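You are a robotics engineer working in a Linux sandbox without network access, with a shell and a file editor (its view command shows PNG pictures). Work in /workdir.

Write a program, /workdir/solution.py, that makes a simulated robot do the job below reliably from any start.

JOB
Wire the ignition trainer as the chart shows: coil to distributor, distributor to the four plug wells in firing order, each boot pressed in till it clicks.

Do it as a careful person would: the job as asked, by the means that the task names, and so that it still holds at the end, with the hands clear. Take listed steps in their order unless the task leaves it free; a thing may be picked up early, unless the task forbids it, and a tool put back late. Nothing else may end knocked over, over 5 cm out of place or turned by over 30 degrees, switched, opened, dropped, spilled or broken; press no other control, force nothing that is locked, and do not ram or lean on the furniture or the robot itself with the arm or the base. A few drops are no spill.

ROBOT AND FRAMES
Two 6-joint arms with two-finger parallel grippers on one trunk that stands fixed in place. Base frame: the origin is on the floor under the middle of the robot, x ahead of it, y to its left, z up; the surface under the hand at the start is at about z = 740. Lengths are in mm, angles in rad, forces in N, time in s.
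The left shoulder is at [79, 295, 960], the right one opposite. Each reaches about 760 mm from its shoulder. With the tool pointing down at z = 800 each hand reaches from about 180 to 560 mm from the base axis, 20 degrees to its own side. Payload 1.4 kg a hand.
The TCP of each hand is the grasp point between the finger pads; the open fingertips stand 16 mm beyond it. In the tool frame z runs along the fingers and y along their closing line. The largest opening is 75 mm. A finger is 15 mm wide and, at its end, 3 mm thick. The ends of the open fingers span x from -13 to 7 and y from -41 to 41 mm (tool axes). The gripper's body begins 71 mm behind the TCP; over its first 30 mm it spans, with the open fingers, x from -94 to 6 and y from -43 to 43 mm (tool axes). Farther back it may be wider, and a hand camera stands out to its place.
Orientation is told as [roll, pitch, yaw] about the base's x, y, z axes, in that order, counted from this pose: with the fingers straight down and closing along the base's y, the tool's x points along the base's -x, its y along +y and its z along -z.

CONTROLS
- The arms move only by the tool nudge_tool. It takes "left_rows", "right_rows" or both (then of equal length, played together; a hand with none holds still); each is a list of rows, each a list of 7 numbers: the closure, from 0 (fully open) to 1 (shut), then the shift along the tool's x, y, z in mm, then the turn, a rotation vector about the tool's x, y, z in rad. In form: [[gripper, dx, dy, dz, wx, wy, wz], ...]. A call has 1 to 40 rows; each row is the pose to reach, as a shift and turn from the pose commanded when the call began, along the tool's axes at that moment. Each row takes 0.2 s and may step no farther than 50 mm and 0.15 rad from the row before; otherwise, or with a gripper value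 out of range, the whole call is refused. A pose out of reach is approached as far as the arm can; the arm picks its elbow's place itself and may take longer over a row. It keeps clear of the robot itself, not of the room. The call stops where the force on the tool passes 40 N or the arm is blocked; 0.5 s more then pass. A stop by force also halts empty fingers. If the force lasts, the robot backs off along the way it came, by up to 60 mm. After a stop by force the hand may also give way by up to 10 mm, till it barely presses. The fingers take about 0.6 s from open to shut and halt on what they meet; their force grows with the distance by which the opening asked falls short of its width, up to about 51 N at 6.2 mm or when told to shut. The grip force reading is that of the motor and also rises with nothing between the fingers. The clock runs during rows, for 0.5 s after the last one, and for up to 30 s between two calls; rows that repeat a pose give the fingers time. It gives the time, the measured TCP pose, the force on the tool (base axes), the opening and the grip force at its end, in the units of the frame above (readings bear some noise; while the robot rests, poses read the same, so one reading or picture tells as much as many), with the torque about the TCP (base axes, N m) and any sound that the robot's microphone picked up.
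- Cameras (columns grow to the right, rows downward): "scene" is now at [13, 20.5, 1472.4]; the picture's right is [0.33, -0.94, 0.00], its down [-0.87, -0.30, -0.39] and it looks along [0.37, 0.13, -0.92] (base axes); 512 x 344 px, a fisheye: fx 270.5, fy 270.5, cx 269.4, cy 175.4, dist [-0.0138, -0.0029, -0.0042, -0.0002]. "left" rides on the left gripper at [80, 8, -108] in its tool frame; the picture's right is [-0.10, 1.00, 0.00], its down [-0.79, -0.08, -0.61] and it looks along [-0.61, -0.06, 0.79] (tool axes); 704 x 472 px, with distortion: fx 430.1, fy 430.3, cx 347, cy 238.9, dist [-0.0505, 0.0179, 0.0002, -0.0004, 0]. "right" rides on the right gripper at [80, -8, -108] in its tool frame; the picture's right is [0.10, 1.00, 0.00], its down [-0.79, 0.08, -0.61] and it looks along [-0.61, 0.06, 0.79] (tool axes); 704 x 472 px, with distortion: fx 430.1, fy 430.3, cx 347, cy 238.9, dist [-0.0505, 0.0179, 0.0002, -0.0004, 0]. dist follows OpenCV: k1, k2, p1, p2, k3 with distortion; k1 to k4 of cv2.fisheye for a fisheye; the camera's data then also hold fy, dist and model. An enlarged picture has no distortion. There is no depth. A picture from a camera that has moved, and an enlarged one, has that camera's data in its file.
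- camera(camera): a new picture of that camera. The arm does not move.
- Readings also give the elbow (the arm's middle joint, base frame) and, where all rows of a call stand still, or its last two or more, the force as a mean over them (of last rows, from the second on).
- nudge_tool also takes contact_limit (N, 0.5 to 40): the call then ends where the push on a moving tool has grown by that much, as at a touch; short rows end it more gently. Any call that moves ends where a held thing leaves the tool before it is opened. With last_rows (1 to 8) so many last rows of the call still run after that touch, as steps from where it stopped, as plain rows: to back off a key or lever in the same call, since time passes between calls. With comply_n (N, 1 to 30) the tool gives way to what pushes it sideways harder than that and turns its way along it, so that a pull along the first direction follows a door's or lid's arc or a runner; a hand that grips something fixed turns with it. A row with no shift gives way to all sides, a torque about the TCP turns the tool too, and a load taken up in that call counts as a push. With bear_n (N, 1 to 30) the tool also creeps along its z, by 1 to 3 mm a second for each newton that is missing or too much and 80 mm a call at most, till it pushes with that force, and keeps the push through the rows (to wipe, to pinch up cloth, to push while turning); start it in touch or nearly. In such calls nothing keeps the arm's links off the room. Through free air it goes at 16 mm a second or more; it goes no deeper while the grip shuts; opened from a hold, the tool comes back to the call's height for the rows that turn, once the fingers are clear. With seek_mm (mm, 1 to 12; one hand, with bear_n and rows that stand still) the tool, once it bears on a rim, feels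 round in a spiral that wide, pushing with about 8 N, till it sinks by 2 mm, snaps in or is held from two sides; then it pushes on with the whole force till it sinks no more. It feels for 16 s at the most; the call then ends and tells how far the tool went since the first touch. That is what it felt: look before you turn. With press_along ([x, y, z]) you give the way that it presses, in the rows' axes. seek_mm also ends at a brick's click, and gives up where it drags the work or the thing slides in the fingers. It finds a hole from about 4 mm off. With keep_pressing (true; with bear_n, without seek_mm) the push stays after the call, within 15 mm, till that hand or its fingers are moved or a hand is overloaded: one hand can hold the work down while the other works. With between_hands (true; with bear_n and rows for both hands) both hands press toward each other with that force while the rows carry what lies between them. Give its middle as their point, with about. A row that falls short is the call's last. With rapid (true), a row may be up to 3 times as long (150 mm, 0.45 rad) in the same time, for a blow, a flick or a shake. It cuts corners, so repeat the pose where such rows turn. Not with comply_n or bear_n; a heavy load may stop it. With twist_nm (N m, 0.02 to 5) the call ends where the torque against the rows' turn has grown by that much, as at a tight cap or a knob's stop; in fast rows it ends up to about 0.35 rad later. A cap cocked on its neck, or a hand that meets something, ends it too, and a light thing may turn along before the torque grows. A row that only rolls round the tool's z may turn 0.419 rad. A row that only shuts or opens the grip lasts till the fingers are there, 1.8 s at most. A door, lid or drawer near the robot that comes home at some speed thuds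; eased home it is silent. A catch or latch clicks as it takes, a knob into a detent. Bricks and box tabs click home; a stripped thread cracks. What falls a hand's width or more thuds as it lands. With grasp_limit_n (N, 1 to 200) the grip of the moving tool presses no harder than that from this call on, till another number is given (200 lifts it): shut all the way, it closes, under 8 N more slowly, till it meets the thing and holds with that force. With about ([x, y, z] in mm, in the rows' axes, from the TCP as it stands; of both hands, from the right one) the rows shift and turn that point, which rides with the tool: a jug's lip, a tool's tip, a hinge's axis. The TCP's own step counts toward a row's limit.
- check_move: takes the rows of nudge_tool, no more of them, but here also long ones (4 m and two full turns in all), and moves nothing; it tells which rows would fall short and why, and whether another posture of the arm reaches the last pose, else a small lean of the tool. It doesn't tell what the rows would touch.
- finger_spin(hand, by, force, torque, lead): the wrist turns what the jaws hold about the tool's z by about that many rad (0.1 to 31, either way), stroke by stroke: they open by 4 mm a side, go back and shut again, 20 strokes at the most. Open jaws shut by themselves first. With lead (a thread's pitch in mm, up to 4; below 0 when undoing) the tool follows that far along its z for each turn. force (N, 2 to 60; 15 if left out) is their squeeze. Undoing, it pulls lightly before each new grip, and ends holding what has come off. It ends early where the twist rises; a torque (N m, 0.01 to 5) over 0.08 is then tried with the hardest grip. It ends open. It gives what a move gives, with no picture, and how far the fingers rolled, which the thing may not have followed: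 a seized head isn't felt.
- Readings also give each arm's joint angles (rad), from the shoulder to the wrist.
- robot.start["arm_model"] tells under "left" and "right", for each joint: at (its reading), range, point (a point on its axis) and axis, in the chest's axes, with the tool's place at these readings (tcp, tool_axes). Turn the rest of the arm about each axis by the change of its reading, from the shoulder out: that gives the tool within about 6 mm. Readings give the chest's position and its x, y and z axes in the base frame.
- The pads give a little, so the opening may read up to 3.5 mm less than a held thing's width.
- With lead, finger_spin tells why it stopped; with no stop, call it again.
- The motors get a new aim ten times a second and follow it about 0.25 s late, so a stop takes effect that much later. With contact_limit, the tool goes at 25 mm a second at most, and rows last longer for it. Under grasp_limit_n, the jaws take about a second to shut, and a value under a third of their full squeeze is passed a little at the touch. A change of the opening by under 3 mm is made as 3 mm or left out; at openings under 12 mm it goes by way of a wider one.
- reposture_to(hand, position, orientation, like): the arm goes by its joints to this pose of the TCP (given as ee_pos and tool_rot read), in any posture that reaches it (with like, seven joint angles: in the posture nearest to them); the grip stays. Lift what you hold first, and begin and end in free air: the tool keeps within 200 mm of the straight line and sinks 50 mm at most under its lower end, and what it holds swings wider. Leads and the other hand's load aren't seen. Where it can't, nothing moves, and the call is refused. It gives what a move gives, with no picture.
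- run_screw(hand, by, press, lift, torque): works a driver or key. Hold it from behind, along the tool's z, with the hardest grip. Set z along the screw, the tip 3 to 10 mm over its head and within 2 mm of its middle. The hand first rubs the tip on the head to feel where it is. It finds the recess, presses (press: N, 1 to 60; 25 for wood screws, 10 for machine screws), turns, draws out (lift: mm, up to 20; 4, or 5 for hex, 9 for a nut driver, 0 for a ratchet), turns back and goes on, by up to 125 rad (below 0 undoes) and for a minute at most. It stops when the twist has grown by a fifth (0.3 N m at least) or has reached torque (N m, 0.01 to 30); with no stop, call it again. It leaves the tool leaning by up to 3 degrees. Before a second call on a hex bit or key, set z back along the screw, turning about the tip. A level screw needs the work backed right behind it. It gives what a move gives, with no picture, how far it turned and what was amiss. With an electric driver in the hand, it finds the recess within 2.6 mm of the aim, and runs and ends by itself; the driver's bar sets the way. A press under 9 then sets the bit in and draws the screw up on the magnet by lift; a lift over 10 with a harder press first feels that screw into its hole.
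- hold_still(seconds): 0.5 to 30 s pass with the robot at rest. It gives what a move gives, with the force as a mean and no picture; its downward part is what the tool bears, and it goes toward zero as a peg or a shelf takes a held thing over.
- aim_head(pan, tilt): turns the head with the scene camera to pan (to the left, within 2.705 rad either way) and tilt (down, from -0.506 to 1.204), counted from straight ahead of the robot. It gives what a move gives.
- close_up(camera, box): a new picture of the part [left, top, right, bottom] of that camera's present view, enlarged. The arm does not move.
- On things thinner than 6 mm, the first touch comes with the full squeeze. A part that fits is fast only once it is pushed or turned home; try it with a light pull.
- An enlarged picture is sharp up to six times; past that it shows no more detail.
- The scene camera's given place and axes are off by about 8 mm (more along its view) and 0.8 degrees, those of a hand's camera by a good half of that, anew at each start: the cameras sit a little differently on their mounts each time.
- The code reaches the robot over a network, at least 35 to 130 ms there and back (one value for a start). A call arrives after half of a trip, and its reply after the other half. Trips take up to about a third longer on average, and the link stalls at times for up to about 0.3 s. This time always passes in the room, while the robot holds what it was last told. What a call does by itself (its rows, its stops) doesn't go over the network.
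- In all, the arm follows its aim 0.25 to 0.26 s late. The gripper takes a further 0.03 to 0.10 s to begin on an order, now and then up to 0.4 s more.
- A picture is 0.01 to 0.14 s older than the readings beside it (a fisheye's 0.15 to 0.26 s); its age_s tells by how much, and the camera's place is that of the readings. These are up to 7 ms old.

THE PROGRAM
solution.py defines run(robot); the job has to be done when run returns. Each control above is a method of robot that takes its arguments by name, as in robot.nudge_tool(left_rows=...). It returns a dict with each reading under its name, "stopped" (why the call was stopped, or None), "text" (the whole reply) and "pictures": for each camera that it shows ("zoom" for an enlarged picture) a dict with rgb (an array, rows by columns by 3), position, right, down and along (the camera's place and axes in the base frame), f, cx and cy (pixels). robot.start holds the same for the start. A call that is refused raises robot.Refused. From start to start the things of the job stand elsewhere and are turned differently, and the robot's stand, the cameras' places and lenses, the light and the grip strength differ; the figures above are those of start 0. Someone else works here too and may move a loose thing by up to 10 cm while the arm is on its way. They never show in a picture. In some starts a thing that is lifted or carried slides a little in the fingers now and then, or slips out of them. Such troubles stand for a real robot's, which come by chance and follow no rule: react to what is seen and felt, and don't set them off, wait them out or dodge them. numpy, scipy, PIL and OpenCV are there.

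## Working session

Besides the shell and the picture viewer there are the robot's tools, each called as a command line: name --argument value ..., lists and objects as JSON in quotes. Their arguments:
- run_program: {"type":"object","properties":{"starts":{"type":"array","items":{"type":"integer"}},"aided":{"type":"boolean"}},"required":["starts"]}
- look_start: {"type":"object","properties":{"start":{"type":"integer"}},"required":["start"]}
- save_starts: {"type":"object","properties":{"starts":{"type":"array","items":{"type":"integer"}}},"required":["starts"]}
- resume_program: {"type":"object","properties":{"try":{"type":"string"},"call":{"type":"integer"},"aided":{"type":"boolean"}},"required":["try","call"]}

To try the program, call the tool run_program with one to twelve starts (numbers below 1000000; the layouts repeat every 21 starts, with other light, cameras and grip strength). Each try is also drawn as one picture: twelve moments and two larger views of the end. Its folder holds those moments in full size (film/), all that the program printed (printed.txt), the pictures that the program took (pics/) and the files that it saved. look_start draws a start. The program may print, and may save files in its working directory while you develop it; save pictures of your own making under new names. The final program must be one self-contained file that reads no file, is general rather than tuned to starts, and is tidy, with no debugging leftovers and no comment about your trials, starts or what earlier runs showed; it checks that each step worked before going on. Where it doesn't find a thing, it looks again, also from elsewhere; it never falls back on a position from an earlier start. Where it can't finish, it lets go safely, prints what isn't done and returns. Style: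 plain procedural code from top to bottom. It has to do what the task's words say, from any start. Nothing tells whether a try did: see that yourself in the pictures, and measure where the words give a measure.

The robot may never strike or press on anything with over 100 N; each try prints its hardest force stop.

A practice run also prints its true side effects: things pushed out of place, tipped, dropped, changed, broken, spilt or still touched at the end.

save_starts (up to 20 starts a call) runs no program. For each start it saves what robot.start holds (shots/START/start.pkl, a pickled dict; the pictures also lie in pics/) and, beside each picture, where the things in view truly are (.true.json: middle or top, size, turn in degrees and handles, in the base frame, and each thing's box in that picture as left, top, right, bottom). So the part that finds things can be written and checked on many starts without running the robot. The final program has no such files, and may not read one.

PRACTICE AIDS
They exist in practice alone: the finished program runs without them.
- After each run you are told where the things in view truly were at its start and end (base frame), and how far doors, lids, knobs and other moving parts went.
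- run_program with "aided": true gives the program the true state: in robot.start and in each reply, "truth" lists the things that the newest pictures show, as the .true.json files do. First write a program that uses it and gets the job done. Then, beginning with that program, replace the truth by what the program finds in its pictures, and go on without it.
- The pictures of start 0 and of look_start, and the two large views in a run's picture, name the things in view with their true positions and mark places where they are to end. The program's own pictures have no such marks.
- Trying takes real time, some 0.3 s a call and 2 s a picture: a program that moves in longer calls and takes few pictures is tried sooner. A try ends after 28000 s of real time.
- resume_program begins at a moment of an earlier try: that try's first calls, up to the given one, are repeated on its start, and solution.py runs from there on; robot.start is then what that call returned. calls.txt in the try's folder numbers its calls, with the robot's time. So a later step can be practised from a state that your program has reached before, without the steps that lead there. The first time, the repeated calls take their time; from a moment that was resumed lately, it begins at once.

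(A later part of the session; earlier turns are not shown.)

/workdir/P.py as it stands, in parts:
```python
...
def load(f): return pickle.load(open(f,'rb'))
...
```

```bash
cd /workdir && cat parts/70_plug* parts/80_job*; cat devlog.py full.sh res.sh lg.sh
```

```text
# ---------------------------------------------------------------- plugging in

# For each socket, in the trainer's frame: the azimuth at which the hand fits between the other
# boots, and the place (x, y from the socket) from which it comes in.
WAYS_IN = {"coil": (-0.7, 0, 0), "centre": (0.8, 0, 0),
           "tower 1": (-0.45, -23, 11), "well 1": (0.9, -16, -20),
           "tower 3": (-0.5, -35, 19), "well 3": (0.7, -31, -26),
           "tower 4": (-0.72, -71, 63), "well 4": (0.5, -35, -19),
           "tower 2": (0.95, -100, -68), "well 2": (0.6, -58, -40)}
LOOKS_FARTHER = {"short": 0.0, "long": 2.3}  # than it is, a held boot's tip to the hand camera


def mouth_of(job, socket):
    return to_world(job.site, SOCKETS[socket])


def way_into(job, socket):
    return heading(WAYS_IN[socket][0] + job.site.yaw)


def entry_of(job, socket, near=0.0):
    """From the socket to the place from which it is come at, or to one at least so near to the robot."""
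    x, y = WAYS_IN[socket][1:]
    return job.site.axes @ (min(x - near / 5, -near), y, 0)


def plug_pose(job, hand, socket, up, shift=0.0):
    """The tool's pose with the held boot upright and its tip so far above the socket, after a shift."""
    held = job.arms[hand].held
    R = holding_axes(held, -UP, way_into(job, socket))
    return mouth_of(job, socket) + up * UP + shift - R @ held.tip, R


def ready_pose(job, hand, socket):
    """The tool's pose with the held boot upright in front of the trainer, ready for its socket."""
    if hand == "left" and socket == LEADS[PASSED_ON][1]:
        R = holding_axes(job.arms[hand].held, -UP, heading(-1.1))
        return to_world(job.site, (-140, -100, 835)) - R @ job.arms[hand].held.tip, R
    return plug_pose(job, hand, socket, 55, entry_of(job, socket, 110))


def carry(job, poses):
    """Take the hands, with a lead, to these poses together."""
    if not follow(job, {hand: [reach(job, hand, *pose)[0]] for hand, pose in poses.items()}, 20, ease=4):
        raise Trouble("the arms were stopped while carrying a lead")


def sight(job, hand, doubt=0.0):
    """Measure the hand against the trainer, and the held boot in the hand while the socket cannot hide its tip.

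    With a doubt (mm) about the hand's place, both are measured afresh. Tells whether the socket was made out."""
    arm, mouth, afresh = job.arms[hand], mouth_of(job, job.arms[hand].socket), doubt > 0
    arm.cov[10:13, 10:13] += doubt ** 2 * np.eye(3)
    pictures = held_pictures(job, hand, afresh)
    if afresh or held_boot(job, hand).tip[2] > mouth[2] + 2.5:
        measure_held(job, hand, pictures, afresh)
    pictures = [without_boot(job, hand, picture) for picture in pictures]
    cam, errors, cov, fit = learn_from(hand, pictures, lambda eye: trainer_outline(job.site, eye, job.seated, arm.socket),
                                       arm.errors, arm.cov, 4 if afresh else 1)
    before = held_boot(job, hand).tip
    if fit > 0.4:
        if afresh:
            arm.errors, arm.cov = errors, cov
        place, axes = mount(hand, arm.errors)
        tip = cam["position"] + axes @ (arm.held.tip - place) @ camera_axes(cam)
        arm.errors[10:13] += tip - held_boot(job, hand).tip
    edges = trainer_outline(job.site, cam["position"], job.seated, arm.socket)
    own = support([(placed(pictures[-1], cam["position"], camera_axes(cam)), edges[size(edges[:, 0] - mouth) < 22])], 2)
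    log("trainer", fit, own, held_boot(job, hand).tip - before, keep=(placed(pictures[-1], cam["position"], camera_axes(cam)), edges, held_boot(job, hand)))
    return fit > 0.4 and own > 0.45


def tip_slopes(job, hand):
    """How the held boot's tip moves with each joint."""
    p, R, points, axes = chain(hand, posture(job, hand))
    return np.cross(axes, p + R @ job.arms[hand].held.tip - points)


def turn_joints(job, hand, turns, spot):
    """Turn some joints by a little, while the aims of the others stay as they are.

    As long as the held boot's tip is clear above the spot, their slack is followed."""
    arm, before = job.arms[hand], readings(job, hand)
    count = int(np.abs(turns).max() / 0.012) + 1
    rows = before + arm.slack[:, 0] + np.minimum(np.arange(1, count + 4) / count, 1)[:, None] * turns
    rows[:-1] += arm.slack[:, 1] * np.sign(turns)
    rows = np.where(np.abs(turns) < 0.0016, arm.aim, rows)
    if send(job, {hand: rows}) and held_boot(job, hand).tip[2] > spot[2] + 0.7:
        learn_slack(arm, before, rows, readings(job, hand))


def turns_to(job, hand, goal):
    """The turns of the shoulder and the wrist that bring the held boot's tip to a goal nearby."""
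    turns, joints = np.zeros(6), [1, 3, 4]
    turns[joints] = np.linalg.solve(tip_slopes(job, hand)[joints].T, goal - held_boot(job, hand).tip)
    return turns


def move_tip(job, hand, spot, up):
    """With the shoulder alone, bring the held boot's tip to a height over the spot."""
    rise = spot[2] + up - held_boot(job, hand).tip[2]
    turn_joints(job, hand, np.eye(6)[1] * rise / tip_slopes(job, hand)[1, 2], spot)


def aim_tip(job, hand, spot):
    """Turn the wrist till the shoulder alone can lower the tip onto the spot. Tells by how much it was off."""
    misses = []
    for _ in range(5):
        turns = turns_to(job, hand, spot) * (0, 0, 0, 1, 1, 0)
        shift = turns @ tip_slopes(job, hand)
        misses.append(size(shift))
        if held_boot(job, hand).tip[2] + min(shift[2], 0) < spot[2] + 2:
            move_tip(job, hand, spot, 5 - min(shift[2], 0))
        elif misses[-1] > 0.7:
            turn_joints(job, hand, turns, spot)
        else:
            break
    log("aim", np.array(misses))
    return misses[0]


def find_bore(job, hand, socket, spot):
    """Lower the held boot's tip at the spot, step by step where cords drag on the hand. Tells if it sank in."""
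    aim_tip(job, hand, spot)
    for _ in range(2):
        sight(job, hand); where(job, hand, socket, "low")
        if aim_tip(job, hand, spot) < 1.5:
            break
    move_tip(job, hand, spot, -7)
    pushes = 1
    for _ in range(14):
        sight(job, hand); where(job, hand, socket, "down")
        miss = held_boot(job, hand).tip - spot
        if miss[2] < -0.6:
            return size(miss[:2]) < 6
        pushes = pushes + 1 if size(miss[:2]) < 1.1 + 0.15 * miss[2] else 0
        if pushes > 2 and miss[2] < 0.7:
            break
        down = 0.5 if not pushes else 5 if miss[2] > 0.7 else 5 * pushes
        turn_joints(job, hand, turns_to(job, hand, spot + (miss[2] - down) * UP), spot)
    return False


def wind_up(job, hand, socket, up, force, shift=0.0):
    """Aim the upright boot at a height over its socket's mouth, and for a moment wind the joints
    up so that they push it straight down with this force (or pull it, below zero)."""
    arm = job.arms[hand]
    q = reach(job, hand, *plug_pose(job, hand, socket, up, shift))[0]
    rest = q - misreading(hand, q - misreading(hand, q, arm.errors), arm.errors) + arm.slack[:, 0]
    wound = rest - force * tip_slopes(job, hand)[:, 2] / 1000 / JOINT_STIFFNESS
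    rise = np.linspace(arm.aim, wound, 2 + int(abs(force) / 1.5))[1:]
    fall = np.linspace(wound, rest, 3 + int(rows_between(hand, wound, rest, 32)))
    send(job, {hand: np.vstack([rise, wound, fall])})


def press_home(job, hand, socket, shift):
    """Press the boot whose tip is in the bore, harder each time, till it clicks. Tells whether it did."""
    job.heard.discard("snap")
    for force in (21, 27, 33):
        wind_up(job, hand, socket, -BOOTS[job.arms[hand].held.kind][0], force, shift); where(job, hand, socket, f"F{force}")
        if "snap" in job.heard:
            return True
        miss = held_boot(job, hand).tip - mouth_of(job, socket)
        if size(miss[:2]) > 10:
            break
        if miss[2] < -4:
            shift = miss * (1, 1, 0)
    return False


def pull_out(job, hand, socket):
    """Draw the held boot out of its socket."""
    for force in (4, 10, 16, 22, 28):
        wind_up(job, hand, socket, 8, -force)
        log("pulled", force, held_boot(job, hand).tip - mouth_of(job, socket))
        if held_boot(job, hand).tip[2] > mouth_of(job, socket)[2]:
            job.seated.discard(socket)
            return
    raise Trouble(f"the boot does not come out of {socket}")


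def plug(job, hand, socket):
    """Find the socket's bore with the held boot's tip, and press the boot in till it clicks."""
    mouth, way = mouth_of(job, socket), way_into(job, socket)
    bias = LOOKS_FARTHER[job.arms[hand].held.kind]
    carry(job, {hand: plug_pose(job, hand, socket, 28, entry_of(job, socket))})
    job.arms[hand].socket = socket
    glide(job, hand, *plug_pose(job, hand, socket, 26))
    if settle(job, hand, *plug_pose(job, hand, socket, 20), 5, 3) > 10:
        raise Trouble(f"the {hand} hand is held back from {socket}")
    sight(job, hand, 4); where(job, hand, socket, "above")
    for attempt, beyond in enumerate(bias + np.array([0, 0, -1.2, 1.2, -2.4, 2.4])):
        for up, doubt in ((9, 1.5 + attempt), (13, 4)):
            glide(job, hand, *plug_pose(job, hand, socket, up, (2 + bias) * way), 10)
            done = sight(job, hand, doubt); where(job, hand, socket, "hover")
            if done:
                break
        settle(job, hand, *plug_pose(job, hand, socket, 6, (1.5 + beyond) * way), 2, 2)
        if not find_bore(job, hand, socket, mouth + beyond * way):
            move_tip(job, hand, mouth, 7)
        elif press_home(job, hand, socket, beyond * way):
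            job.seated.add(socket)
            return
        else:
            pull_out(job, hand, socket)
    raise Trouble(f"a boot does not go into {socket}")


def withdraw(job, hand):
    """Take the hand back from the socket at which it is, the way that it came."""
    arm = job.arms[hand]
    socket, arm.socket = arm.socket, None
    if socket and arm.held:
        glide(job, hand, *plug_pose(job, hand, socket, 28))
        glide(job, hand, *plug_pose(job, hand, socket, 28, entry_of(job, socket)))
    elif socket:
        (p, R), entry = tool_pose(job, hand), entry_of(job, socket, 30)
        for share in (0.33, 0.66, 1):
            done = glide(job, hand, p + share * entry, R, free=False)
            log("back", done, tool_pose(job, hand)[0] - p - share * entry, job.reply[hand + "_contact_force"])
    arm.errors, arm.cov = (part.copy() for part in arm.calibration)


# ---------------------------------------------------------------- the job

def sockets_of(lead):
    return dict(zip(SIDE, LEADS[lead][1:]))


def leads_left(job):
    return [lead for lead in LEADS if not job.seated.issuperset(LEADS[lead][1:])]


def clutter(view, boot):
    """How much lies over a boot or where the fingers come down beside it, from 0 to about 1."""
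    def share(names, alongs, asides):
        along, aside = np.array(list(itertools.product(alongs, asides)), float).T[:, :, None]
        pixels = project(view, grip + along * boot.axis + aside * unit(np.cross(UP, boot.axis)))
        return np.max([sample(view[name], pixels[None]) for name in names], 0).mean()

    grip = boot.tip - GRIP_BACK[boot.kind] * boot.axis
    return (2 * share(("red", "blue", "rubber"), np.arange(-16, 13, 2), (-20, -17, -14, 14, 17, 20))
            + 2 * share(("red", "blue"), np.arange(-10, 26, 2), (-6, 0, 6)))


def pick_up(job, lead, view, boots, to_wire):
    """Take from the table the end of the lead that is surest and lies freest, to wire it or to move it.

    Where no grip will do for wiring, it is taken so that it can be laid down for a better one."""
    options, fit_slants = [], (GRIP_SLANT, GRIP_SLANT + 0.1, GRIP_SLANT - 0.07)
    for boot, hand, slants in itertools.product([boot for boot in boots if boot.odds[lead] > 0.3], SIDE,
                                                (fit_slants, (np.pi / 2,), (-np.pi / 2, -1.3, -1.1))):
        cost, *grip = plan_grip(job, hand, boot, -UP, slants)
        if np.isfinite(cost):
            sound = (to_wire and owner_of(lead, boot, hand) == hand and slants is fit_slants
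                     and (lead, hand) != (PASSED_ON, "left"))
            if not sound:
                cost += 7 + (slants[0] < 0) + plan_laying(job, hand, in_fingers(boot, *grip_pose(boot, *grip)), lead)[0]
            if lead in job.lying and job.lying[lead].under is not None:
                cost -= size(boot.tip - job.lying[lead].under) / 60
            # A grip on the table is the truer one, and the towers leave less room than the wells.
            cost += (6 * clutter(view, boot) - 4 * np.log(boot.odds[lead] * boot.merit) + (hand == "right")
                     + 3 * sum(size(place - boot.tip) < 12 for place in job.tried))
            log("option", hand, boot.kind, boot.tip, grip[1], cost, boot.odds[lead], boot.merit, clutter(view, boot))
            options.append((cost, hand, boot, grip, sound))
    if not options:
        look_anew(job)
        raise Trouble(f"no end of {lead} was found within reach")
    _, hand, boot, grip, job.sound = min(options, key=lambda option: option[0])
    job.in_hand = lead
    job.tried.append(boot.tip)
    take_lying(job, hand, boot, *grip)


def topmost(lying, lead):
    """The top one of the leads that lie on this one; itself, if it is free or twisted with another."""
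    top = lead
    for _ in lying:
        if top not in lying or lying[top].under is None:
            return top
        gaps = {other: size(way.places - lying[top].under).min() for other, way in lying.items() if other != top}
        if min(gaps.values(), default=99) > 18:
            return top
        top = min(gaps, key=gaps.get)
    return lead


def take_first_end(job, lead):
    """Pick the lead up, unless another, which lies on it or near its sockets, has to be laid aside first."""
    view, boots = survey(job)
    mouths = np.array([mouth_of(job, socket) for socket in LEADS[lead][1:]])
    blocking = [other for other, way in job.lying.items()
                if np.any((way.places[:, 2] > 770) & (size(way.places - mouths[:, None]) < 90))]
    top = topmost(job.lying, (blocking + [lead])[0]) if job.laid < MOST_LAID else lead
    pick_up(job, top, view, boots, to_wire=top == lead)


def take_other_end(job, lead, holder):
    """Hold the lead up by one end, and take the end that hangs down with the free hand."""
    hand, length, place = OTHER[holder], LEADS[lead][0], np.array([0.5 * job.site.origin[0] + 85, 0, 870])
    set_fingers(job, hand, 65)
    park(job, hand)
    axis = hoist(job, holder, length, place, SIDE[holder])
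    job.sound = False
    if not well_held(job, holder):
        raise Trouble(f"the {holder} hand holds its boot badly")
    look_at(job, hand, place + 25 * axis, SIDE[holder] * 1.65, 260)
    kind, colour = boot_for(sockets_of(lead)[hand])
    for wait in (5, 3, 3):
        job.reply = ask(job, job.robot.hold_still, seconds=wait)
        boot = spot_boot(boot_picture(job, hand), new_boot(kind, colour, place + BOOTS[kind][2] * axis, axis), 80)
        if boot and abs(boot.back[2] - place[2]) < 50:
            break
    else:
        raise Trouble(f"no boot hangs where the free end of {lead} should")
    job.sound = True
    take_hanging(job, hand, boot, by_cord=lead == PASSED_ON)
    if lead != PASSED_ON and not well_held(job, hand):
        let_go(job, hand)
        raise Trouble(f"the {hand} hand has taken its boot badly")


def pass_on(job):
    """Let the right hand take the boot that the left one holds by its cord."""
    set_fingers(job, "right", 45)
    carry(job, {"left": ready_pose(job, "left", LEADS[PASSED_ON][1])})
    take_hanging(job, "right", held_boot(job, "left"))
    log(keep=scene_picture(job, mouth_of(job, "well 1") + 60 * UP, 110))
    if opening_of(job, "right") > 11.8 or not well_held(job, "right"):
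        let_go(job, "right")
        raise Trouble("the right hand has taken the boot badly from the left one")
    let_go(job, "left")
    park(job, "left")


def wire(job, sockets):
    """Bring the held ends before their sockets, plug in the first of them and let go of it."""
    poses = {hand: ready_pose(job, hand, socket) for hand, socket in sockets.items()}
    carry(job, poses)
    hand, socket = next(iter(sockets.items()))
    if not well_held(job, hand):
        carry(job, {holder: (p - 40 * X - 50 * UP, R) for holder, (p, R) in poses.items()})
        let_go(job, hand)
        raise Trouble(f"a boot has slid in the {hand} hand")
    checkpoint(job, "front" + socket.replace(" ", ""))
    plug(job, hand, socket)
    job.laid = 0
    log(keep=scene_picture(job, mouth_of(job, "well 1") + 60 * UP, 110))
    let_go(job, hand, 40, 23)
    withdraw(job, hand)


def unplug(job, hand, socket):
    """Take a seated boot out again, to lift the lead whose other end has been lost."""
    (kind, colour), way = boot_for(socket), way_into(job, socket)
    boot = new_boot(kind, colour, mouth_of(job, socket) - BOOTS[kind][0] * UP, -UP)
    p, R = grip_pose(boot, way, HANGING_SLANT)
    set_fingers(job, hand, 26)
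    travel(job, hand, p - 40 * R[:, 2] + entry_of(job, socket, 30), R)
    job.arms[hand].socket = socket
    glide(job, hand, p - 40 * R[:, 2], R)
    close_on(job, hand, boot, way, HANGING_SLANT)
    pull_out(job, hand, socket)
    job.sound = True


def advance(job, lead):
    """Take the next step with this lead, by what the hands hold and what is plugged in."""
    sockets, holders = sockets_of(lead), [hand for hand in SIDE if job.arms[hand].held]
    log("STEP", lead, holders, job.reply["time"])
    for hand in SIDE:
        withdraw(job, hand)
    if sockets["right"] in job.seated:
        if not holders:
            park(job, "left")
            unplug(job, "right", sockets["right"])
        elif lead == PASSED_ON and "left" in holders:
            pass_on(job)
        else:
            wire(job, {holders[0]: sockets["left"]})
    elif len(holders) == 2:
        wire(job, {hand: sockets[hand] for hand in ("right", "left")})
    elif not holders:
        checkpoint(job, "begin" + lead[-1] + str(_N[0]))
        take_first_end(job, lead)
    elif job.sound:
        take_other_end(job, lead, holders[0])
    else:
        job.laid += 1
        park(job, OTHER[holders[0]])
        lay_down(job, holders[0], job.in_hand)


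def prepare(job):
    for hand in SIDE:
        park(job, hand)
    look_anew(job)
    for hand in SIDE:
        calibrate(job, hand)
        park(job, hand)
    checkpoint(job, "cal")


def wire_all(job):
    setbacks = dict.fromkeys(LEADS, 0)
    while leads_left(job):
        lead = leads_left(job)[0]
        try:
            advance(job, lead)
        except (Trouble, job.robot.Refused) as trouble:
            print(f"Setback with {lead}: {trouble}")
            log("TROUBLE", trouble, keep=scene_picture(job))
            setbacks[lead] += 1
            if setbacks[lead] > PATIENCE:
                raise


def clear_hands(job):
    """Lay down what the hands still hold, and take them out of the way."""
    for hand in SIDE:
        try:
            withdraw(job, hand)
            if job.arms[hand].held:
                p, R = tool_pose(job, hand)
                travel(job, hand, np.array([job.site.origin[0] - 170, p[1], TABLE + 70]), R)
                let_go(job, hand)
        except (Trouble, job.robot.Refused):
            job.arms[hand].held = None
            set_fingers(job, hand, 30)
    for hand in SIDE:
        try:
            park(job, hand)
        except (Trouble, job.robot.Refused) as trouble:
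            print(f"The {hand} hand is not parked: {trouble}")


def do_job(job, steps):
    try:
        for step in steps:
            step(job)
    except (Trouble, job.robot.Refused) as trouble:
        print(f"Giving up: {trouble}")
    clear_hands(job)
    if job.site: log("END", job.reply["time"], job.heard, keep=[scene_picture(job, to_world(job.site, (0, y, 840))) for y in (30, -160, -350)])
    print(f"Not done: {', '.join(leads_left(job))}." if leads_left(job) else "All five leads are plugged in.")


import sys as _sys, pickle as _pickle, time as _time
_sys.path.insert(0,'/workdir')
np.set_printoptions(precision=2,suppress=True,linewidth=200)
_LOG=open('log.txt','w'); _N=[0]; _JOB=[None]
def _strip(o):
    if isinstance(o,dict): return {k:_strip(v) for k,v in o.items() if k not in('smooth','tones')}
    if isinstance(o,(list,tuple)): return [_strip(v) for v in o]
    return o
def log(*a,keep=None):
    tag=''
    if keep is not None:
        tag=f'[k{len(_KEPT)}]'; _pickle.dump(_strip(keep),open(f'k{len(_KEPT)}.pkl','wb')); _KEPT.append(0)
    print(f'{_N[0]:4d}',*[round(float(v),2) if isinstance(v,(float,np.floating)) else v for v in a],tag,file=_LOG,flush=True)
_KEPT=[]
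class _Spy:
    def __init__(s,r): s._r=r; s.start=r.start; s.Refused=r.Refused
    def __getattr__(s,n):
        def f(**k):
            _N[0]+=1; r=getattr(s._r,n)(**k)
            if 'left_ee_pos' in r:
                ex=[l for l in r['text'].split('\n') if not l.startswith(('left_','right_','chest','head','time','left joints allow','right joints allow','stops so far'))]
                if ex or r['stopped']: log('  !',n,r['stopped'],ex)
            return r
        return f
def checkpoint(job,name):
    d={k:v for k,v in vars(job).items() if k not in('robot','head_poses')}; _pickle.dump((_N[0],_strip(d)),open(f'cp_{name}.pkl','wb')); log('CHECKPOINT',name)
def restore(robot,path):
    n,d=_pickle.load(open(path,'rb')); _N[0]=n; j=new_job(robot); d.pop('reply')
    for h in SIDE: d['arms'][h]=SimpleNamespace(**{**vars(j.arms[h]),**vars(d['arms'][h])})
    vars(j).update(d); j.seated=set(j.seated); return j
def run(robot):
    import traceback
    try: main(robot)
    except Exception: log(traceback.format_exc()[-900:]); print('EXCEPTION')
def truth(job,pat='boot',cam='scene'):
    r=job.robot.camera(camera=cam); T=r.get('truth') or []
    T=T.get('things',T) if isinstance(T,dict) else T
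    return [t for t in T if pat in t['name']]
def where(job,hand,socket,tag):
    b=held_boot(job,hand); way=way_into(job,socket); d=b.tip-mouth_of(job,socket)
    log(' ',socket,tag,np.array([d@way,d@np.cross(UP,way),d[2]]),'tilt',np.degrees([b.axis@way,b.axis@np.cross(UP,way)]).round(1),'wind',np.round(1000*(job.arms[hand].aim-readings(job,hand))).astype(int),'droop',np.round(1000*job.arms[hand].slack[:,0]).astype(int),round(job.reply['time']))
#!/bin/sh
cat > tail.py <<EOT
def main(robot):
    do_job(new_job(_Spy(robot)),(prepare,wire_all))
EOT
./build.sh tail.py; python -m py_compile solution.py
#!/bin/sh
# res.sh RUN CP : build a dev program that resumes from a checkpoint
f=$(ls /workdir/runs/$1*/cp_$2*.pkl | head -1)
cat > tail.py <<EOT
def main(robot):
    robot=_Spy(robot); job=restore(robot,'$f')
    ${3:-do_job(job,(wire_all,))}
EOT
./build.sh tail.py; python -c "
import pickle;print('$f',pickle.load(open('$f','rb'))[0])"; python -m py_compile solution.py
#!/bin/sh
for d in $(ls -d runs/$1*); do echo "== $d"; grep -v "${2:-trainer\| aim\|hanging\|spot\|opening\|carry\| low \| above\|hover\|held [lr][a-z]* 0.[789]}" $d/log.txt | cut -c1-${3:-170}; done
```

```bash
cd /workdir && for d in runs/040_start* runs/041_start*; do echo "== $d"; grep -E "well [1-4] (down|F[0-9]+)|snap|pulled|blocked" $d/log.txt | awk '{print}' | grep -B1 -A0 -E "well . F|pulled" | grep -v "^--" | cut -c1-150 | sed 's/ droop.*//' ; done 2>&1 | grep -v "nudge_tool None \['heard" | head -150
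```

```text
== runs/040_start1
 167   well 1 down [ 2.08  2.83 -1.06] tilt [-2.  0.] wind [-2  3 -4 -5  4  3]
 168   well 1 F20 [ 4.32  2.42 -2.18] tilt [1.6 0.1] wind [-3 26 -9 -5  9 -2]
 169   ! nudge_tool stopped in row 22 (right hand): the arm was blocked; the commanded pose is now the measured one ['heard: snap', 'stopped in row 22
 170   well 1 F27 [  6.31   1.61 -20.19] tilt [ 2.3 -0.9] wind [  0   3   8 -11  -2   0]
 273   well 3 down [ 0.28 -3.28 -0.63] tilt [-1.1 -0.1] wind [-4  8 -4 -6  4  2]
 274   well 3 F20 [ 8.28 -2.76 -1.38] tilt [ 3.  -0.6] wind [ 1 27 -7 17 13  1]
 275   ! nudge_tool stopped in row 22 (right hand): the arm was blocked; the commanded pose is now the measured one ['stopped in row 22 (right hand): 
 276   well 3 F27 [ 9.2  -1.17 -0.28] tilt [ 4.  -0.8] wind [  0   1  10 -11   1   1]
 277 pulled 4 [ 7.77  3.18 19.35] 
 301   well 3 down [ 1.48  1.66 -0.81] tilt [-0.7  0.7] wind [-4  5 -3  1 13  0]
 302   well 3 F20 [  4.94   0.94 -15.45] tilt [ 1.2 -0.2] wind [-5 -2 -2 11  7 -1]
 303   well 3 F27 [  4.7    0.4  -19.49] tilt [ 0.6 -0.1] wind [ -3 -13   6   5  10   2]
 397   well 4 F20 [  3.1   -0.24 -20.13] tilt [ 0.4 -0.3] wind [ -2 -10   0   7  -3   5]
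 495   well 2 F20 [  5.04  -0.64 -19.89] tilt [ 0.8 -0.6] wind [ -5 -13   4  17  -9   4]
 527 pulled 4 [ 1.66  0.33 13.68] 
 564   well 2 down [ 0.06 -0.11 -0.97] tilt [-0.2  0.1] wind [ 6  2  8  7 12 -6]
 565   well 2 F20 [  4.95  -1.15 -14.06] tilt [ 1.4 -0.4] wind [ 8 -5 10 25 19 -4]
 566   well 2 F27 [  5.57   0.75 -14.21] tilt [ 1.1 -0.3] wind [ 3 -5 15 14 17 -6]
 567 pulled 4 [-2.14  1.64  0.89] 
 580   well 2 down [ 1.02  0.61 -1.12] tilt [-0.2 -0. ] wind [ 5  1 10 11 14 -6]
 581   well 2 F20 [  5.15   0.14 -13.94] tilt [ 1.1 -0.2] wind [ 2 -3 15 16 16 -7]
 582   well 2 F27 [  5.04   0.92 -14.5 ] tilt [ 1.2 -0.2] wind [ 2 -5 12 22 19 -7]
 583 pulled 4 [ 3.06  3.55 -8.07] 
 584 pulled 10 [ 4.55  4.76 19.82] 
 595   well 2 down [-0.51  0.05 -0.92] tilt [-0.1  0.3] wind [ 6  3  9  8 16 -8]
 596   well 2 F20 [ 5.88  0.92 -6.87] tilt [1.8 0. ] wind [  5  14  11  13  28 -11]
 597   well 2 F27 [  5.38   0.28 -14.45] tilt [ 1.2 -0.3] wind [ 3 -5 13 21 18 -6]
 598 pulled 4 [ 4.63  4.14 18.09] 
 612   well 2 down [ 2.98  0.06 -1.6 ] tilt [0.1 0.2] wind [ 5 -2  6 18 12 -8]
 613   well 2 F20 [  4.67  -0.86 -13.68] tilt [ 1.  -0.4] wind [ 4 -1 12 12 14 -4]
 614   well 2 F27 [  4.7   -0.47 -14.18] tilt [ 1.  -0.3] wind [ 4 -3 12 13 15 -6]
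 615 pulled 4 [  3.63   2.17 -10.51] 
 616 pulled 10 [ 6.1   5.66 22.01] 
 630   well 2 down [-1.81 -0.46 -0.79] tilt [-0.5  0.3] wind [ 4  1 12  9 13 -7]
 631   well 2 F20 [ 5.53  0.71 -5.66] tilt [ 2.  -0.2] wind [ 7 16  9 17 32 -7]
 632   well 2 F27 [  5.09   0.12 -13.99] tilt [ 1.2 -0.4] wind [ 3 -5 16 17 18 -4]
 633 pulled 4 [ 3.26  4.39 17.67] 
 650   well 2 down [ 2.34  0.62 -1.43] tilt [-0.8  0.4] wind [ 5  1  8 10 16 -8]
 651   well 2 F20 [  4.58  -0.65 -13.63] tilt [ 1.  -0.5] wind [ 3 -2 14 16 16 -5]
 652   well 2 F27 [  5.23   0.63 -14.23] tilt [ 1.  -0.5] wind [ 1 -5 15 17 17 -4]
 653 pulled 4 [ 2.84  2.28 10.26] 
 679   well 2 down [ 1.1   0.25 -1.05] tilt [-0.2  0.1] wind [ 5  2 12 14 17 -6]
 680   well 2 F20 [  5.09   0.68 -14.46] tilt [ 1.1 -0.1] wind [ 2 -2 15 20 21 -8]
 681   well 2 F27 [  5.03   0.77 -14.86] tilt [ 1.1 -0.1] wind [ 2 -3 15 21 23 -6]
 682 pulled 4 [0.38 1.01 5.97] 
 694   well 2 down [ 1.17 -0.68 -1.01] tilt [-0.2  0.3] wind [ 5  2  7 13 14 -6]
 695   well 2 F20 [  4.56  -0.45 -14.95] tilt [ 1.2 -0.4] wind [ 4 -3 10 22 16 -4]
 696   well 2 F27 [  4.51   0.07 -14.98] tilt [ 1.  -0.3] wind [ 3 -3 12 17 18 -5]
 697 pulled 4 [ 2.09  2.47 11.34] 
 707   well 2 down [ 0.13 -0.1  -1.  ] tilt [-0.6  0.3] wind [ 5  2 16 10 16 -4]
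 708   well 2 F20 [ 5.55  0.71 -7.94] tilt [ 2.  -0.1] wind [ 6 11  9 24 29 -9]
 709   well 2 F27 [  5.07  -0.22 -14.47] tilt [ 1.3 -0.5] wind [ 4 -5 15 24 19 -3]
 710 pulled 4 [ 4.74  3.58 18.65] 
 723   well 2 down [ 1.8  -0.44 -1.12] tilt [-0.3  0.1] wind [ 6  2  8 11 14 -9]
 724   well 2 F20 [  5.23   1.17 -13.58] tilt [ 1.1 -0.5] wind [ 0 -1 15 16 13 -5]
 725   well 2 F27 [  4.66   0.1  -14.89] tilt [ 1.  -0.4] wind [ 3 -4 16 15 15 -5]
 726 pulled 4 [ 2.3   3.86 11.83] 
 740   well 2 down [-1.93 -0.59 -0.8 ] tilt [-1.3  0.2] wind [ 5  1 12  6 13 -5]
 741   well 2 F20 [ 4.84  0.85 -7.98] tilt [1.7 0.1] wind [  8  12  10  12  32 -10]
 742   well 2 F27 [  4.7    1.24 -14.48] tilt [ 1.2 -0.4] wind [ 2 -4 11 19 18 -4]
 743 pulled 4 [-0.8   1.61  2.  ] 
 756   well 2 down [ 3.48 -0.03 -2.59] tilt [-0.2  0.1] wind [ 4 -4 11 18 14 -7]
 757   well 2 F20 [  4.47  -0.44 -14.05] tilt [ 1.1 -0.5] wind [ 4 -2 15 14 16 -3]
 758   well 2 F27 [  4.43  -0.16 -15.07] tilt [ 0.9 -0.4] wind [ 4 -4 17 11 16 -4]
 759 pulled 4 [ 2.42  2.85 15.55] 
 783   well 2 down [ 0.97  0.12 -1.05] tilt [-0.4 -0.1] wind [ 6 -2 12 13 14 -7]
 784   well 2 F20 [  4.32  -0.03 -14.59] tilt [ 0.8 -0.7] wind [ 3 -3 15 11  7 -3]
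 785   well 2 F27 [  4.26  -0.11 -15.  ] tilt [ 0.7 -0.6] wind [ 4 -4 16  9  8 -3]
 786 pulled 4 [  3.38   1.56 -11.73] 
 787 pulled 10 [ 5.28  6.4  21.12] 
 799   well 2 down [ 0.64  0.13 -1.09] tilt [-1.1 -0. ] wind [ 4  0 11 11 13 -7]
 800   well 2 F20 [  4.05  -1.64 -15.51] tilt [ 1.1 -0.5] wind [ 9 -9 11 24 16 -5]
 801   well 2 F27 [  4.73  -0.21 -15.41] tilt [ 0.7 -0.3] wind [ 6 -9 21  6 18 -3]
 802 pulled 4 [ 4.11  3.44 18.72] 
 811   well 2 down [ 2.54  0.7  -1.11] tilt [-0.1 -0. ] wind [ 6 -2 13  7 13 -6]
 812   well 2 F20 [ 6.47  1.2  -3.76] tilt [ 2.1 -0.2] wind [  6  18  11  13  26 -11]
 813   ! nudge_tool stopped in row 22 (right hand): the arm was blocked; the commanded pose is now the measured one ['stopped in row 22 (right hand): 
 814   well 2 F27 [  7.61   0.6  -14.81] tilt [ 2.1 -1.2] wind [0 1 2 0 3 0]
 815 pulled 4 [ 1.35  2.9  16.91] 
 829   well 2 down [ 1.46  0.3  -1.15] tilt [-0.4 -0.1] wind [ 1  3  1  0 -4  1]
 830   well 2 F20 [  4.23  -0.34 -14.53] tilt [ 1.3 -0.6] wind [-1 -1 -3 22 -8 -2]
 831   well 2 F27 [  4.12  -0.62 -15.46] tilt [ 1.1 -0.5] wind [ 0 -4  1 17 -4  0]
 832 pulled 4 [ 3.98  3.9  18.73] 
 849   well 2 F20 [  3.7   -1.64 -20.08] tilt [ 0.3 -0.7] wind [ -3 -13   6   4 -16   6]
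== runs/040_start5
 193   well 1 F20 [  2.96  -0.82 -20.98] tilt [ 0.7 -0.1] wind [ -2 -13  -2  21   0  -3]
 289   well 3 F20 [  1.21  -1.13 -19.79] tilt [ 0.3 -0.3] wind [ 0 -3 -5  5 -4  4]
 438   well 4 F20 [  2.91  -0.47 -20.18] tilt [ 0.5 -0.2] wind [ -1 -10   2   1   7   7]
 519   well 2 F20 [  2.77  -0.86 -21.08] tilt [ 0.6 -0.2] wind [ 0 -5  0 12  3  4]
== runs/040_start6
 194   well 1 F20 [  3.48  -1.19 -19.44] tilt [ 1.  -0.3] wind [ -2 -13  -2  25   0   4]
 291   well 3 F20 [  2.79  -0.97 -20.42] tilt [ 0.4 -0.5] wind [-4 -7  0  7 -9  5]
 378   well 4 F20 [  3.7   -0.68 -19.84] tilt [ 0.6 -0.4] wind [ -3 -12   0  12  -2   4]
 477   well 2 F20 [  2.64   0.28 -20.62] tilt [ 0.4 -0.7] wind [  4  -7 -10  -9 -21   3]
== runs/040_start8
 195   well 1 F20 [  3.38   0.93 -20.31] tilt [ 0.6 -0.3] wind [-6 -9 -2 14  1  3]
 280   well 3 F20 [  0.7   -0.42 -21.2 ] tilt [-0.2 -0.7] wind [ -8  -5  -3  -6 -15   8]
 392   well 4 down [ 0.11  0.99 -0.95] tilt [-0.8  0.5] wind [-3  7 -3 -3  5  3]
 393   well 4 F20 [  3.65   0.02 -15.58] tilt [ 0.8 -0.6] wind [-6  1 -4  8  1  5]
 394   well 4 F27 [  3.52  -0.05 -19.49] tilt [ 0.3 -0.6] wind [-9 -9  0  8 -7  6]
 498   well 2 F20 [  1.77  -1.17 -20.08] tilt [ 0.1 -0.6] wind [ -5  -5  -2   7 -15   4]
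== runs/041_start12
 199   well 1 F21 [  2.66  -0.66 -20.23] tilt [0.1 0.1] wind [ 2  0 -7 -2 -1  0]
 291   well 3 down [ 2.72  0.15 -4.5 ] tilt [-0.4  0.3] wind [-1  1 -5  0  3  2]
 292   well 3 F21 [  3.2    0.33 -13.78] tilt [0.5 0.1] wind [  1  12  -4 -10   8   0]
 293   well 3 F27 [  3.55   1.44 -14.47] tilt [0.5 0.3] wind [ 1 12 -7 -7 10 -1]
 294   ! nudge_tool stopped in row 24 (right hand): the arm was blocked; the commanded pose is now the measured one ['stopped in row 24 (right hand): 
 296   well 3 F33 [  3.47   1.15 -14.72] tilt [ 1.5 -0.3] wind [ 2  1 -1  3  5  0]
 297 pulled 4 [  2.23   0.8  -12.38] 
 298 pulled 10 [ 5.37  3.36 19.58] 
 315   well 3 F21 [  1.2    0.03 -19.97] tilt [-0.4  0.2] wind [  0   2  -2 -19   2   4]
 408   well 4 down [ 2.81 -0.13 -1.12] tilt [-0.6 -0.1] wind [ -7   4  -2 -12  13  -4]
 409   well 4 F21 [  6.04   0.48 -13.39] tilt [ 1.1 -0.2] wind [-6  5 -2 -7 17 -2]
 410   well 4 F27 [  6.45   1.69 -13.97] tilt [0.7 0.2] wind [ -1  11  -8 -16  24  -2]
 411   ! nudge_tool stopped in row 25 (right hand): the arm was blocked; the commanded pose is now the measured one ['stopped in row 25 (right hand): 
 413   well 4 F33 [  6.58   2.75 -13.56] tilt [1.3 0.2] wind [ 2  1  1 -2  7  1]
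 414 pulled 4 [  4.24   3.38 -10.59] 
 415 pulled 10 [ 7.48  0.25 18.89] 
 430   well 4 down [ 3.91 -1.   -1.08] tilt [ 0.5 -0.2] wind [-6  1 -6  0 17 -4]
 431   well 4 F21 [  5.43   0.21 -13.08] tilt [ 1.2 -0.1] wind [-4  7 -7 -5 22 -5]
 432   well 4 F27 [  6.46   1.75 -13.6 ] tilt [0.6 0.3] wind [ -4  12  -6 -21  23  -6]
 433   ! nudge_tool stopped in row 24 (right hand): the arm was blocked; the commanded pose is now the measured one ['stopped in row 24 (right hand): 
 435   well 4 F33 [  6.38   3.02 -13.37] tilt [1.3 0.1] wind [ 0  1  2 -2  5  1]
 436 pulled 4 [  3.85   2.97 -10.05] 
 437 pulled 10 [ 8.    1.31 19.77] 
 446   well 4 down [ 2.07 -0.6  -0.73] tilt [ 0.1 -0. ] wind [ -6   2  -5 -10  11  -3]
 447   well 4 F21 [  5.46  -0.35 -13.61] tilt [ 1.1 -0.4] wind [-6  3 -5 -1 18 -3]
 448   well 4 F27 [  5.5   -0.43 -14.27] tilt [0.5 0.1] wind [  0  11 -10 -19  26  -2]
 449   ! nudge_tool stopped in row 24 (right hand): the arm was blocked; the commanded pose is now the measured one ['stopped in row 24 (right hand): 
 451   well 4 F33 [  6.08   1.75 -13.95] tilt [ 1.4 -0.3] wind [-1  1 -1  4  3  0]
 452 pulled 4 [ 5.35  1.11 11.2 ] 
 465   well 4 down [ 3.66 -0.25 -2.35] tilt [-0.3  0.1] wind [-5  0 -4 -5 14 -1]
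 466   well 4 F21 [  4.91   0.33 -13.67] tilt [ 0.7 -0. ] wind [ -3  12  -9 -14  19  -4]
 467   well 4 F27 [  5.11   0.84 -14.7 ] tilt [0.5 0.1] wind [ -1  11 -11 -16  22  -3]
 468   ! nudge_tool stopped in row 25 (right hand): the arm was blocked; the commanded pose is now the measured one ['stopped in row 25 (right hand): 
 470   well 4 F33 [  4.89   1.66 -14.91] tilt [ 1.2 -0.2] wind [ 0  2 -1  2  3  0]
 471 pulled 4 [  3.36   2.5  -11.8 ] 
 472 pulled 10 [ 9.11  1.28 18.84] 
 487   well 4 down [ 1.42 -0.28 -0.79] tilt [-0.6 -0.2] wind [-7  2 -3 -2  9 -3]
 488   well 4 F21 [  5.2    0.61 -14.8 ] tilt [ 1.2 -0.3] wind [-7 -3  0  5 14 -4]
 489   well 4 F27 [  5.48   1.22 -15.27] tilt [0.5 0.1] wind [ -1   8  -7 -13  21  -3]
 490   ! nudge_tool stopped in row 24 (right hand): the arm was blocked; the commanded pose is now the measured one ['stopped in row 24 (right hand): 
 492   well 4 F33 [  5.87   2.99 -15.43] tilt [ 1.4 -0.3] wind [-2  1  1  0  3  0]
 493 pulled 4 [ 2.48  3.19 14.85] 
 518   well 4 down [ 4.94  1.1  -0.61] tilt [0.2 0.2] wind [-4 -4 -5 -9 14 -1]
 519   well 4 F21 [  5.38   0.93 -13.98] tilt [ 0.7 -0.1] wind [ -5  13 -12  -8  11  -2]
 520   well 4 F27 [  4.95   0.97 -14.87] tilt [0.4 0.3] wind [  1  11  -6 -21  20  -3]
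 521   ! nudge_tool stopped in row 25 (right hand): the arm was blocked; the commanded pose is now the measured one ['stopped in row 25 (right hand): 
 523   well 4 F33 [  5.69   2.6  -15.14] tilt [ 1.3 -0.1] wind [-2  2  3 -3  3  0]
```

```bash
cd /workdir && grep -n "well 4\|snap\|CHECKPOINT frontwell4\|grip right\|held right" runs/041_start12/log.txt | sed -n 1,400p | awk -F: '$1>0' | sed -n '/frontwell4/,$p' | cut -c1-210 | head -30; grep -E "well 4 F|well 4 down" runs/041_start12/log.txt | tail -12 | cut -c1-200; python - <<'E'
import json,glob
f=glob.glob('/workdir/shots/12/pics/*scene*.true.json')[0]
d=json.load(open(f)); print(type(d)); 
T=d if isinstance(d,list) else d.get('things',d)
for t in T[:4]: print(t)
E
```

```text
335: 391 CHECKPOINT frontwell4 
336: 396 held right 0.89 [36.7   0.8  29.78] 60.35 0.01 0.0 16.5 [k111]
338: 396   well 4 above [ 3.37 -0.17 20.11] tilt [6.4 1. ] wind [ -2  -9   1 -14   6   2] droop [ -1  -8   0 -11   4   3] 743 
339: 399 held right 0.89 [36.78  0.76 29.4 ] 59.75 0.02 0.0 16.5 [k113]
341: 399   well 4 hover [6.52 4.22 7.81] tilt [0.8 0.5] wind [ 0 -4 -6 -9  8  0] droop [ -1  -6  -3 -10   6   2] 746 
343: 403 held right 0.85 [36.68  0.73 29.5 ] 59.46 0.01 0.0 16.5 
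345: 403   well 4 low [ 4.14 -1.5   5.84] tilt [ 0.2 -0.4] wind [ -5  -6  -1 -17  11  -2] droop [ -3  -6  -2 -18  10   1] 752 
348: 408   well 4 down [ 2.81 -0.13 -1.12] tilt [-0.6 -0.1] wind [ -7   4  -2 -12  13  -4] droop [ -3  -6  -2 -16  13   1] 759 
349: 409   well 4 F21 [  6.04   0.48 -13.39] tilt [ 1.1 -0.2] wind [-6  5 -2 -7 17 -2] droop [ -3  -6  -2 -16  13   1] 765 
350: 410   well 4 F27 [  6.45   1.69 -13.97] tilt [0.7 0.2] wind [ -1  11  -8 -16  24  -2] droop [ -3  -6  -2 -16  13   1] 772 
352: 413   well 4 F33 [  6.58   2.75 -13.56] tilt [1.3 0.2] wind [ 2  1  1 -2  7  1] droop [ -3  -6  -2 -16  13   1] 779 
355: 418 held right 0.9 [36.72  0.72 29.64] 60.83 0.01 0.0 16.5 [k117]
357: 418   well 4 hover [ 4.74 -0.41 10.03] tilt [-0.9 -0.1] wind [-5 -5 -3 -9 11 -1] droop [ -4  -6  -2 -12  13   0] 786 
359: 425 held right 0.87 [36.63  0.73 29.65] 60.34 0.01 -0.0 16.5 
361: 425   well 4 low [6.45 0.85 8.25] tilt [ 1.1 -0.3] wind [ -8  -3  -5 -12  22  -4] droop [ -4  -5  -2 -14  14   0] 797 
363: 428 held right 0.85 [36.62  0.72 29.6 ] 59.99 0.01 0.0 16.5 
365: 428   well 4 low [ 4.29 -0.36  6.63] tilt [ 0.9 -0.3] wind [ -4  -4  -4 -17  24  -2] droop [ -4  -5  -2 -19  15   0] 800 
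368: 430   well 4 down [ 3.91 -1.   -1.08] tilt [ 0.5 -0.2] wind [-6  1 -6  0 17 -4] droop [ -4  -5  -2 -19  15   0] 802 
369: 431   well 4 F21 [  5.43   0.21 -13.08] tilt [ 1.2 -0.1] wind [-4  7 -7 -5 22 -5] droop [ -4  -5  -2 -19  15   0] 808 
370: 432   well 4 F27 [  6.46   1.75 -13.6 ] tilt [0.6 0.3] wind [ -4  12  -6 -21  23  -6] droop [ -4  -5  -2 -19  15   0] 815 
372: 435   well 4 F33 [  6.38   3.02 -13.37] tilt [1.3 0.1] wind [ 0  1  2 -2  5  1] droop [ -4  -5  -2 -19  15   0] 822 
375: 440 held right 0.92 [36.65  0.73 29.76] 61.32 0.01 0.0 16.5 [k122]
377: 440   well 4 hover [ 5.47 -2.98  9.72] tilt [-0.8 -0.4] wind [-5 -4 -4 -6  3 -3] droop [ -5  -5  -3 -10   7  -1] 830 
379: 444 held right 0.88 [36.57  0.72 29.75] 60.62 0.01 0.0 16.5 
381: 444   well 4 low [ 2.82 -0.3   6.09] tilt [ 0.8 -0.2] wind [ -6  -4  -7 -16  14  -4] droop [ -5  -5  -7 -13  15  -2] 836 
384: 446   well 4 down [ 2.07 -0.6  -0.73] tilt [ 0.1 -0. ] wind [ -6   2  -5 -10  11  -3] droop [ -5  -5  -7 -13  15  -2] 838 
385: 447   well 4 F21 [  5.46  -0.35 -13.61] tilt [ 1.1 -0.4] wind [-6  3 -5 -1 18 -3] droop [ -5  -5  -7 -13  15  -2] 844 
386: 448   well 4 F27 [  5.5   -0.43 -14.27] tilt [0.5 0.1] wind [  0  11 -10 -19  26  -2] droop [ -5  -5  -7 -13  15  -2] 851 
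388: 451   well 4 F33 [  6.08   1.75 -13.95] tilt [ 1.4 -0.3] wind [-1  1 -1  4  3  0] droop [ -5  -5  -7 -13  15  -2] 858 
390: 455 held right 0.92 [36.64  0.69 29.76] 61.76 0.01 0.01 16.5 [k126]
 520   well 4 F27 [  4.95   0.97 -14.87] tilt [0.4 0.3] wind [  1  11  -6 -21  20  -3] droop [ -3  -4  -4 -13  10   1] 986 
 523   well 4 F33 [  5.69   2.6  -15.14] tilt [ 1.3 -0.1] wind [-2  2  3 -3  3  0] droop [ -3  -4  -4 -13  10   1] 993 
 550   well 4 down [ 3.05  0.35 -1.64] tilt [0. 0.] wind [-2  2 -5  4 12  1] droop [-1 -3 -5 -6  4  2] 1027 
 551   well 4 F21 [  4.62   0.19 -13.5 ] tilt [0.8 0. ] wind [ 1  9 -3 -9 15  2] droop [-1 -3 -5 -6  4  2] 1033 
 552   well 4 F27 [  5.75   2.48 -15.17] tilt [0.8 0.1] wind [ -2   8 -12   2  15   0] droop [-1 -3 -5 -6  4  2] 1040 
 555   well 4 F33 [  5.65   2.43 -15.58] tilt [ 1.4 -0.4] wind [ 0  0 -1  5  0 -2] droop [-1 -3 -5 -6  4  2] 1047 
 572   well 4 down [ 1.23 -0.41 -4.82] tilt [-0.2  0.2] wind [ 0  7 -3  2  1  3] droop [ 0 -2 -6 -4  1  3] 1071 
 573   well 4 F21 [  3.4    0.49 -17.56] tilt [ 0.2 -0.1] wind [-1  3 -4 -8  4  5] droop [ 0 -2 -6 -4  1  3] 1077 
 574   well 4 F27 [  3.56   0.74 -18.83] tilt [ 0.2 -0. ] wind [ 0  1 -9 -1  2  3] droop [ 0 -2 -6 -4  1  3] 1084 
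 577   well 4 F33 [  3.13   0.42 -20.01] tilt [ 0.6 -0.5] wind [ 2  1  2 -3  4  2] droop [ 0 -2 -6 -4  1  3] 1091 
 591   well 4 down [ 0.16 -0.05 -2.46] tilt [-0.1  0.3] wind [ 1  5 -1 -9  5  3] droop [  0  -4  -3 -15   4   3] 1109 
 592   well 4 F21 [  2.05  -1.01 -21.06] tilt [-0.1 -0.2] wind [ -2  -9   3 -16  -2   4] droop [  0  -4  -3 -15   4   3] 1115 
<class 'dict'>
{'name': 'blue coil lead', 'centre': [437.0, 251.0, 745.0], 'corners': [[438.0, 371.0, 749.0], [435.0, 131.0, 749.0], [435.0, 131.0, 749.0], [438.0, 371.0, 749.0]], 'top_z': 749.0, 'box': [106, 245, 175, 279]}
{'name': 'short boot', 'centre': [438.0, 399.0, 749.0], 'size': [18.0, 18.0, 43.0], 'yaw': 0.0, 'tilt': 90, 'foot_top_z': [740.0, 758.0], 'box': [95, 266, 110, 276]}
{'name': 'short boot', 'centre': [435.0, 104.0, 749.0], 'size': [18.0, 18.0, 43.0], 'yaw': 179.0, 'tilt': 90, 'foot_top_z': [740.0, 758.0], 'box': [172, 246, 188, 255]}
{'name': 'shortest red lead', 'centre': [416.0, -133.0, 745.0], 'corners': [[393.0, -271.0, 749.0], [393.0, -271.0, 749.0], [450.0, 2.0, 749.0], [450.0, 2.0, 749.0]], 'top_z': 749.0, 'box': [221, 224, 297, 238]}
```

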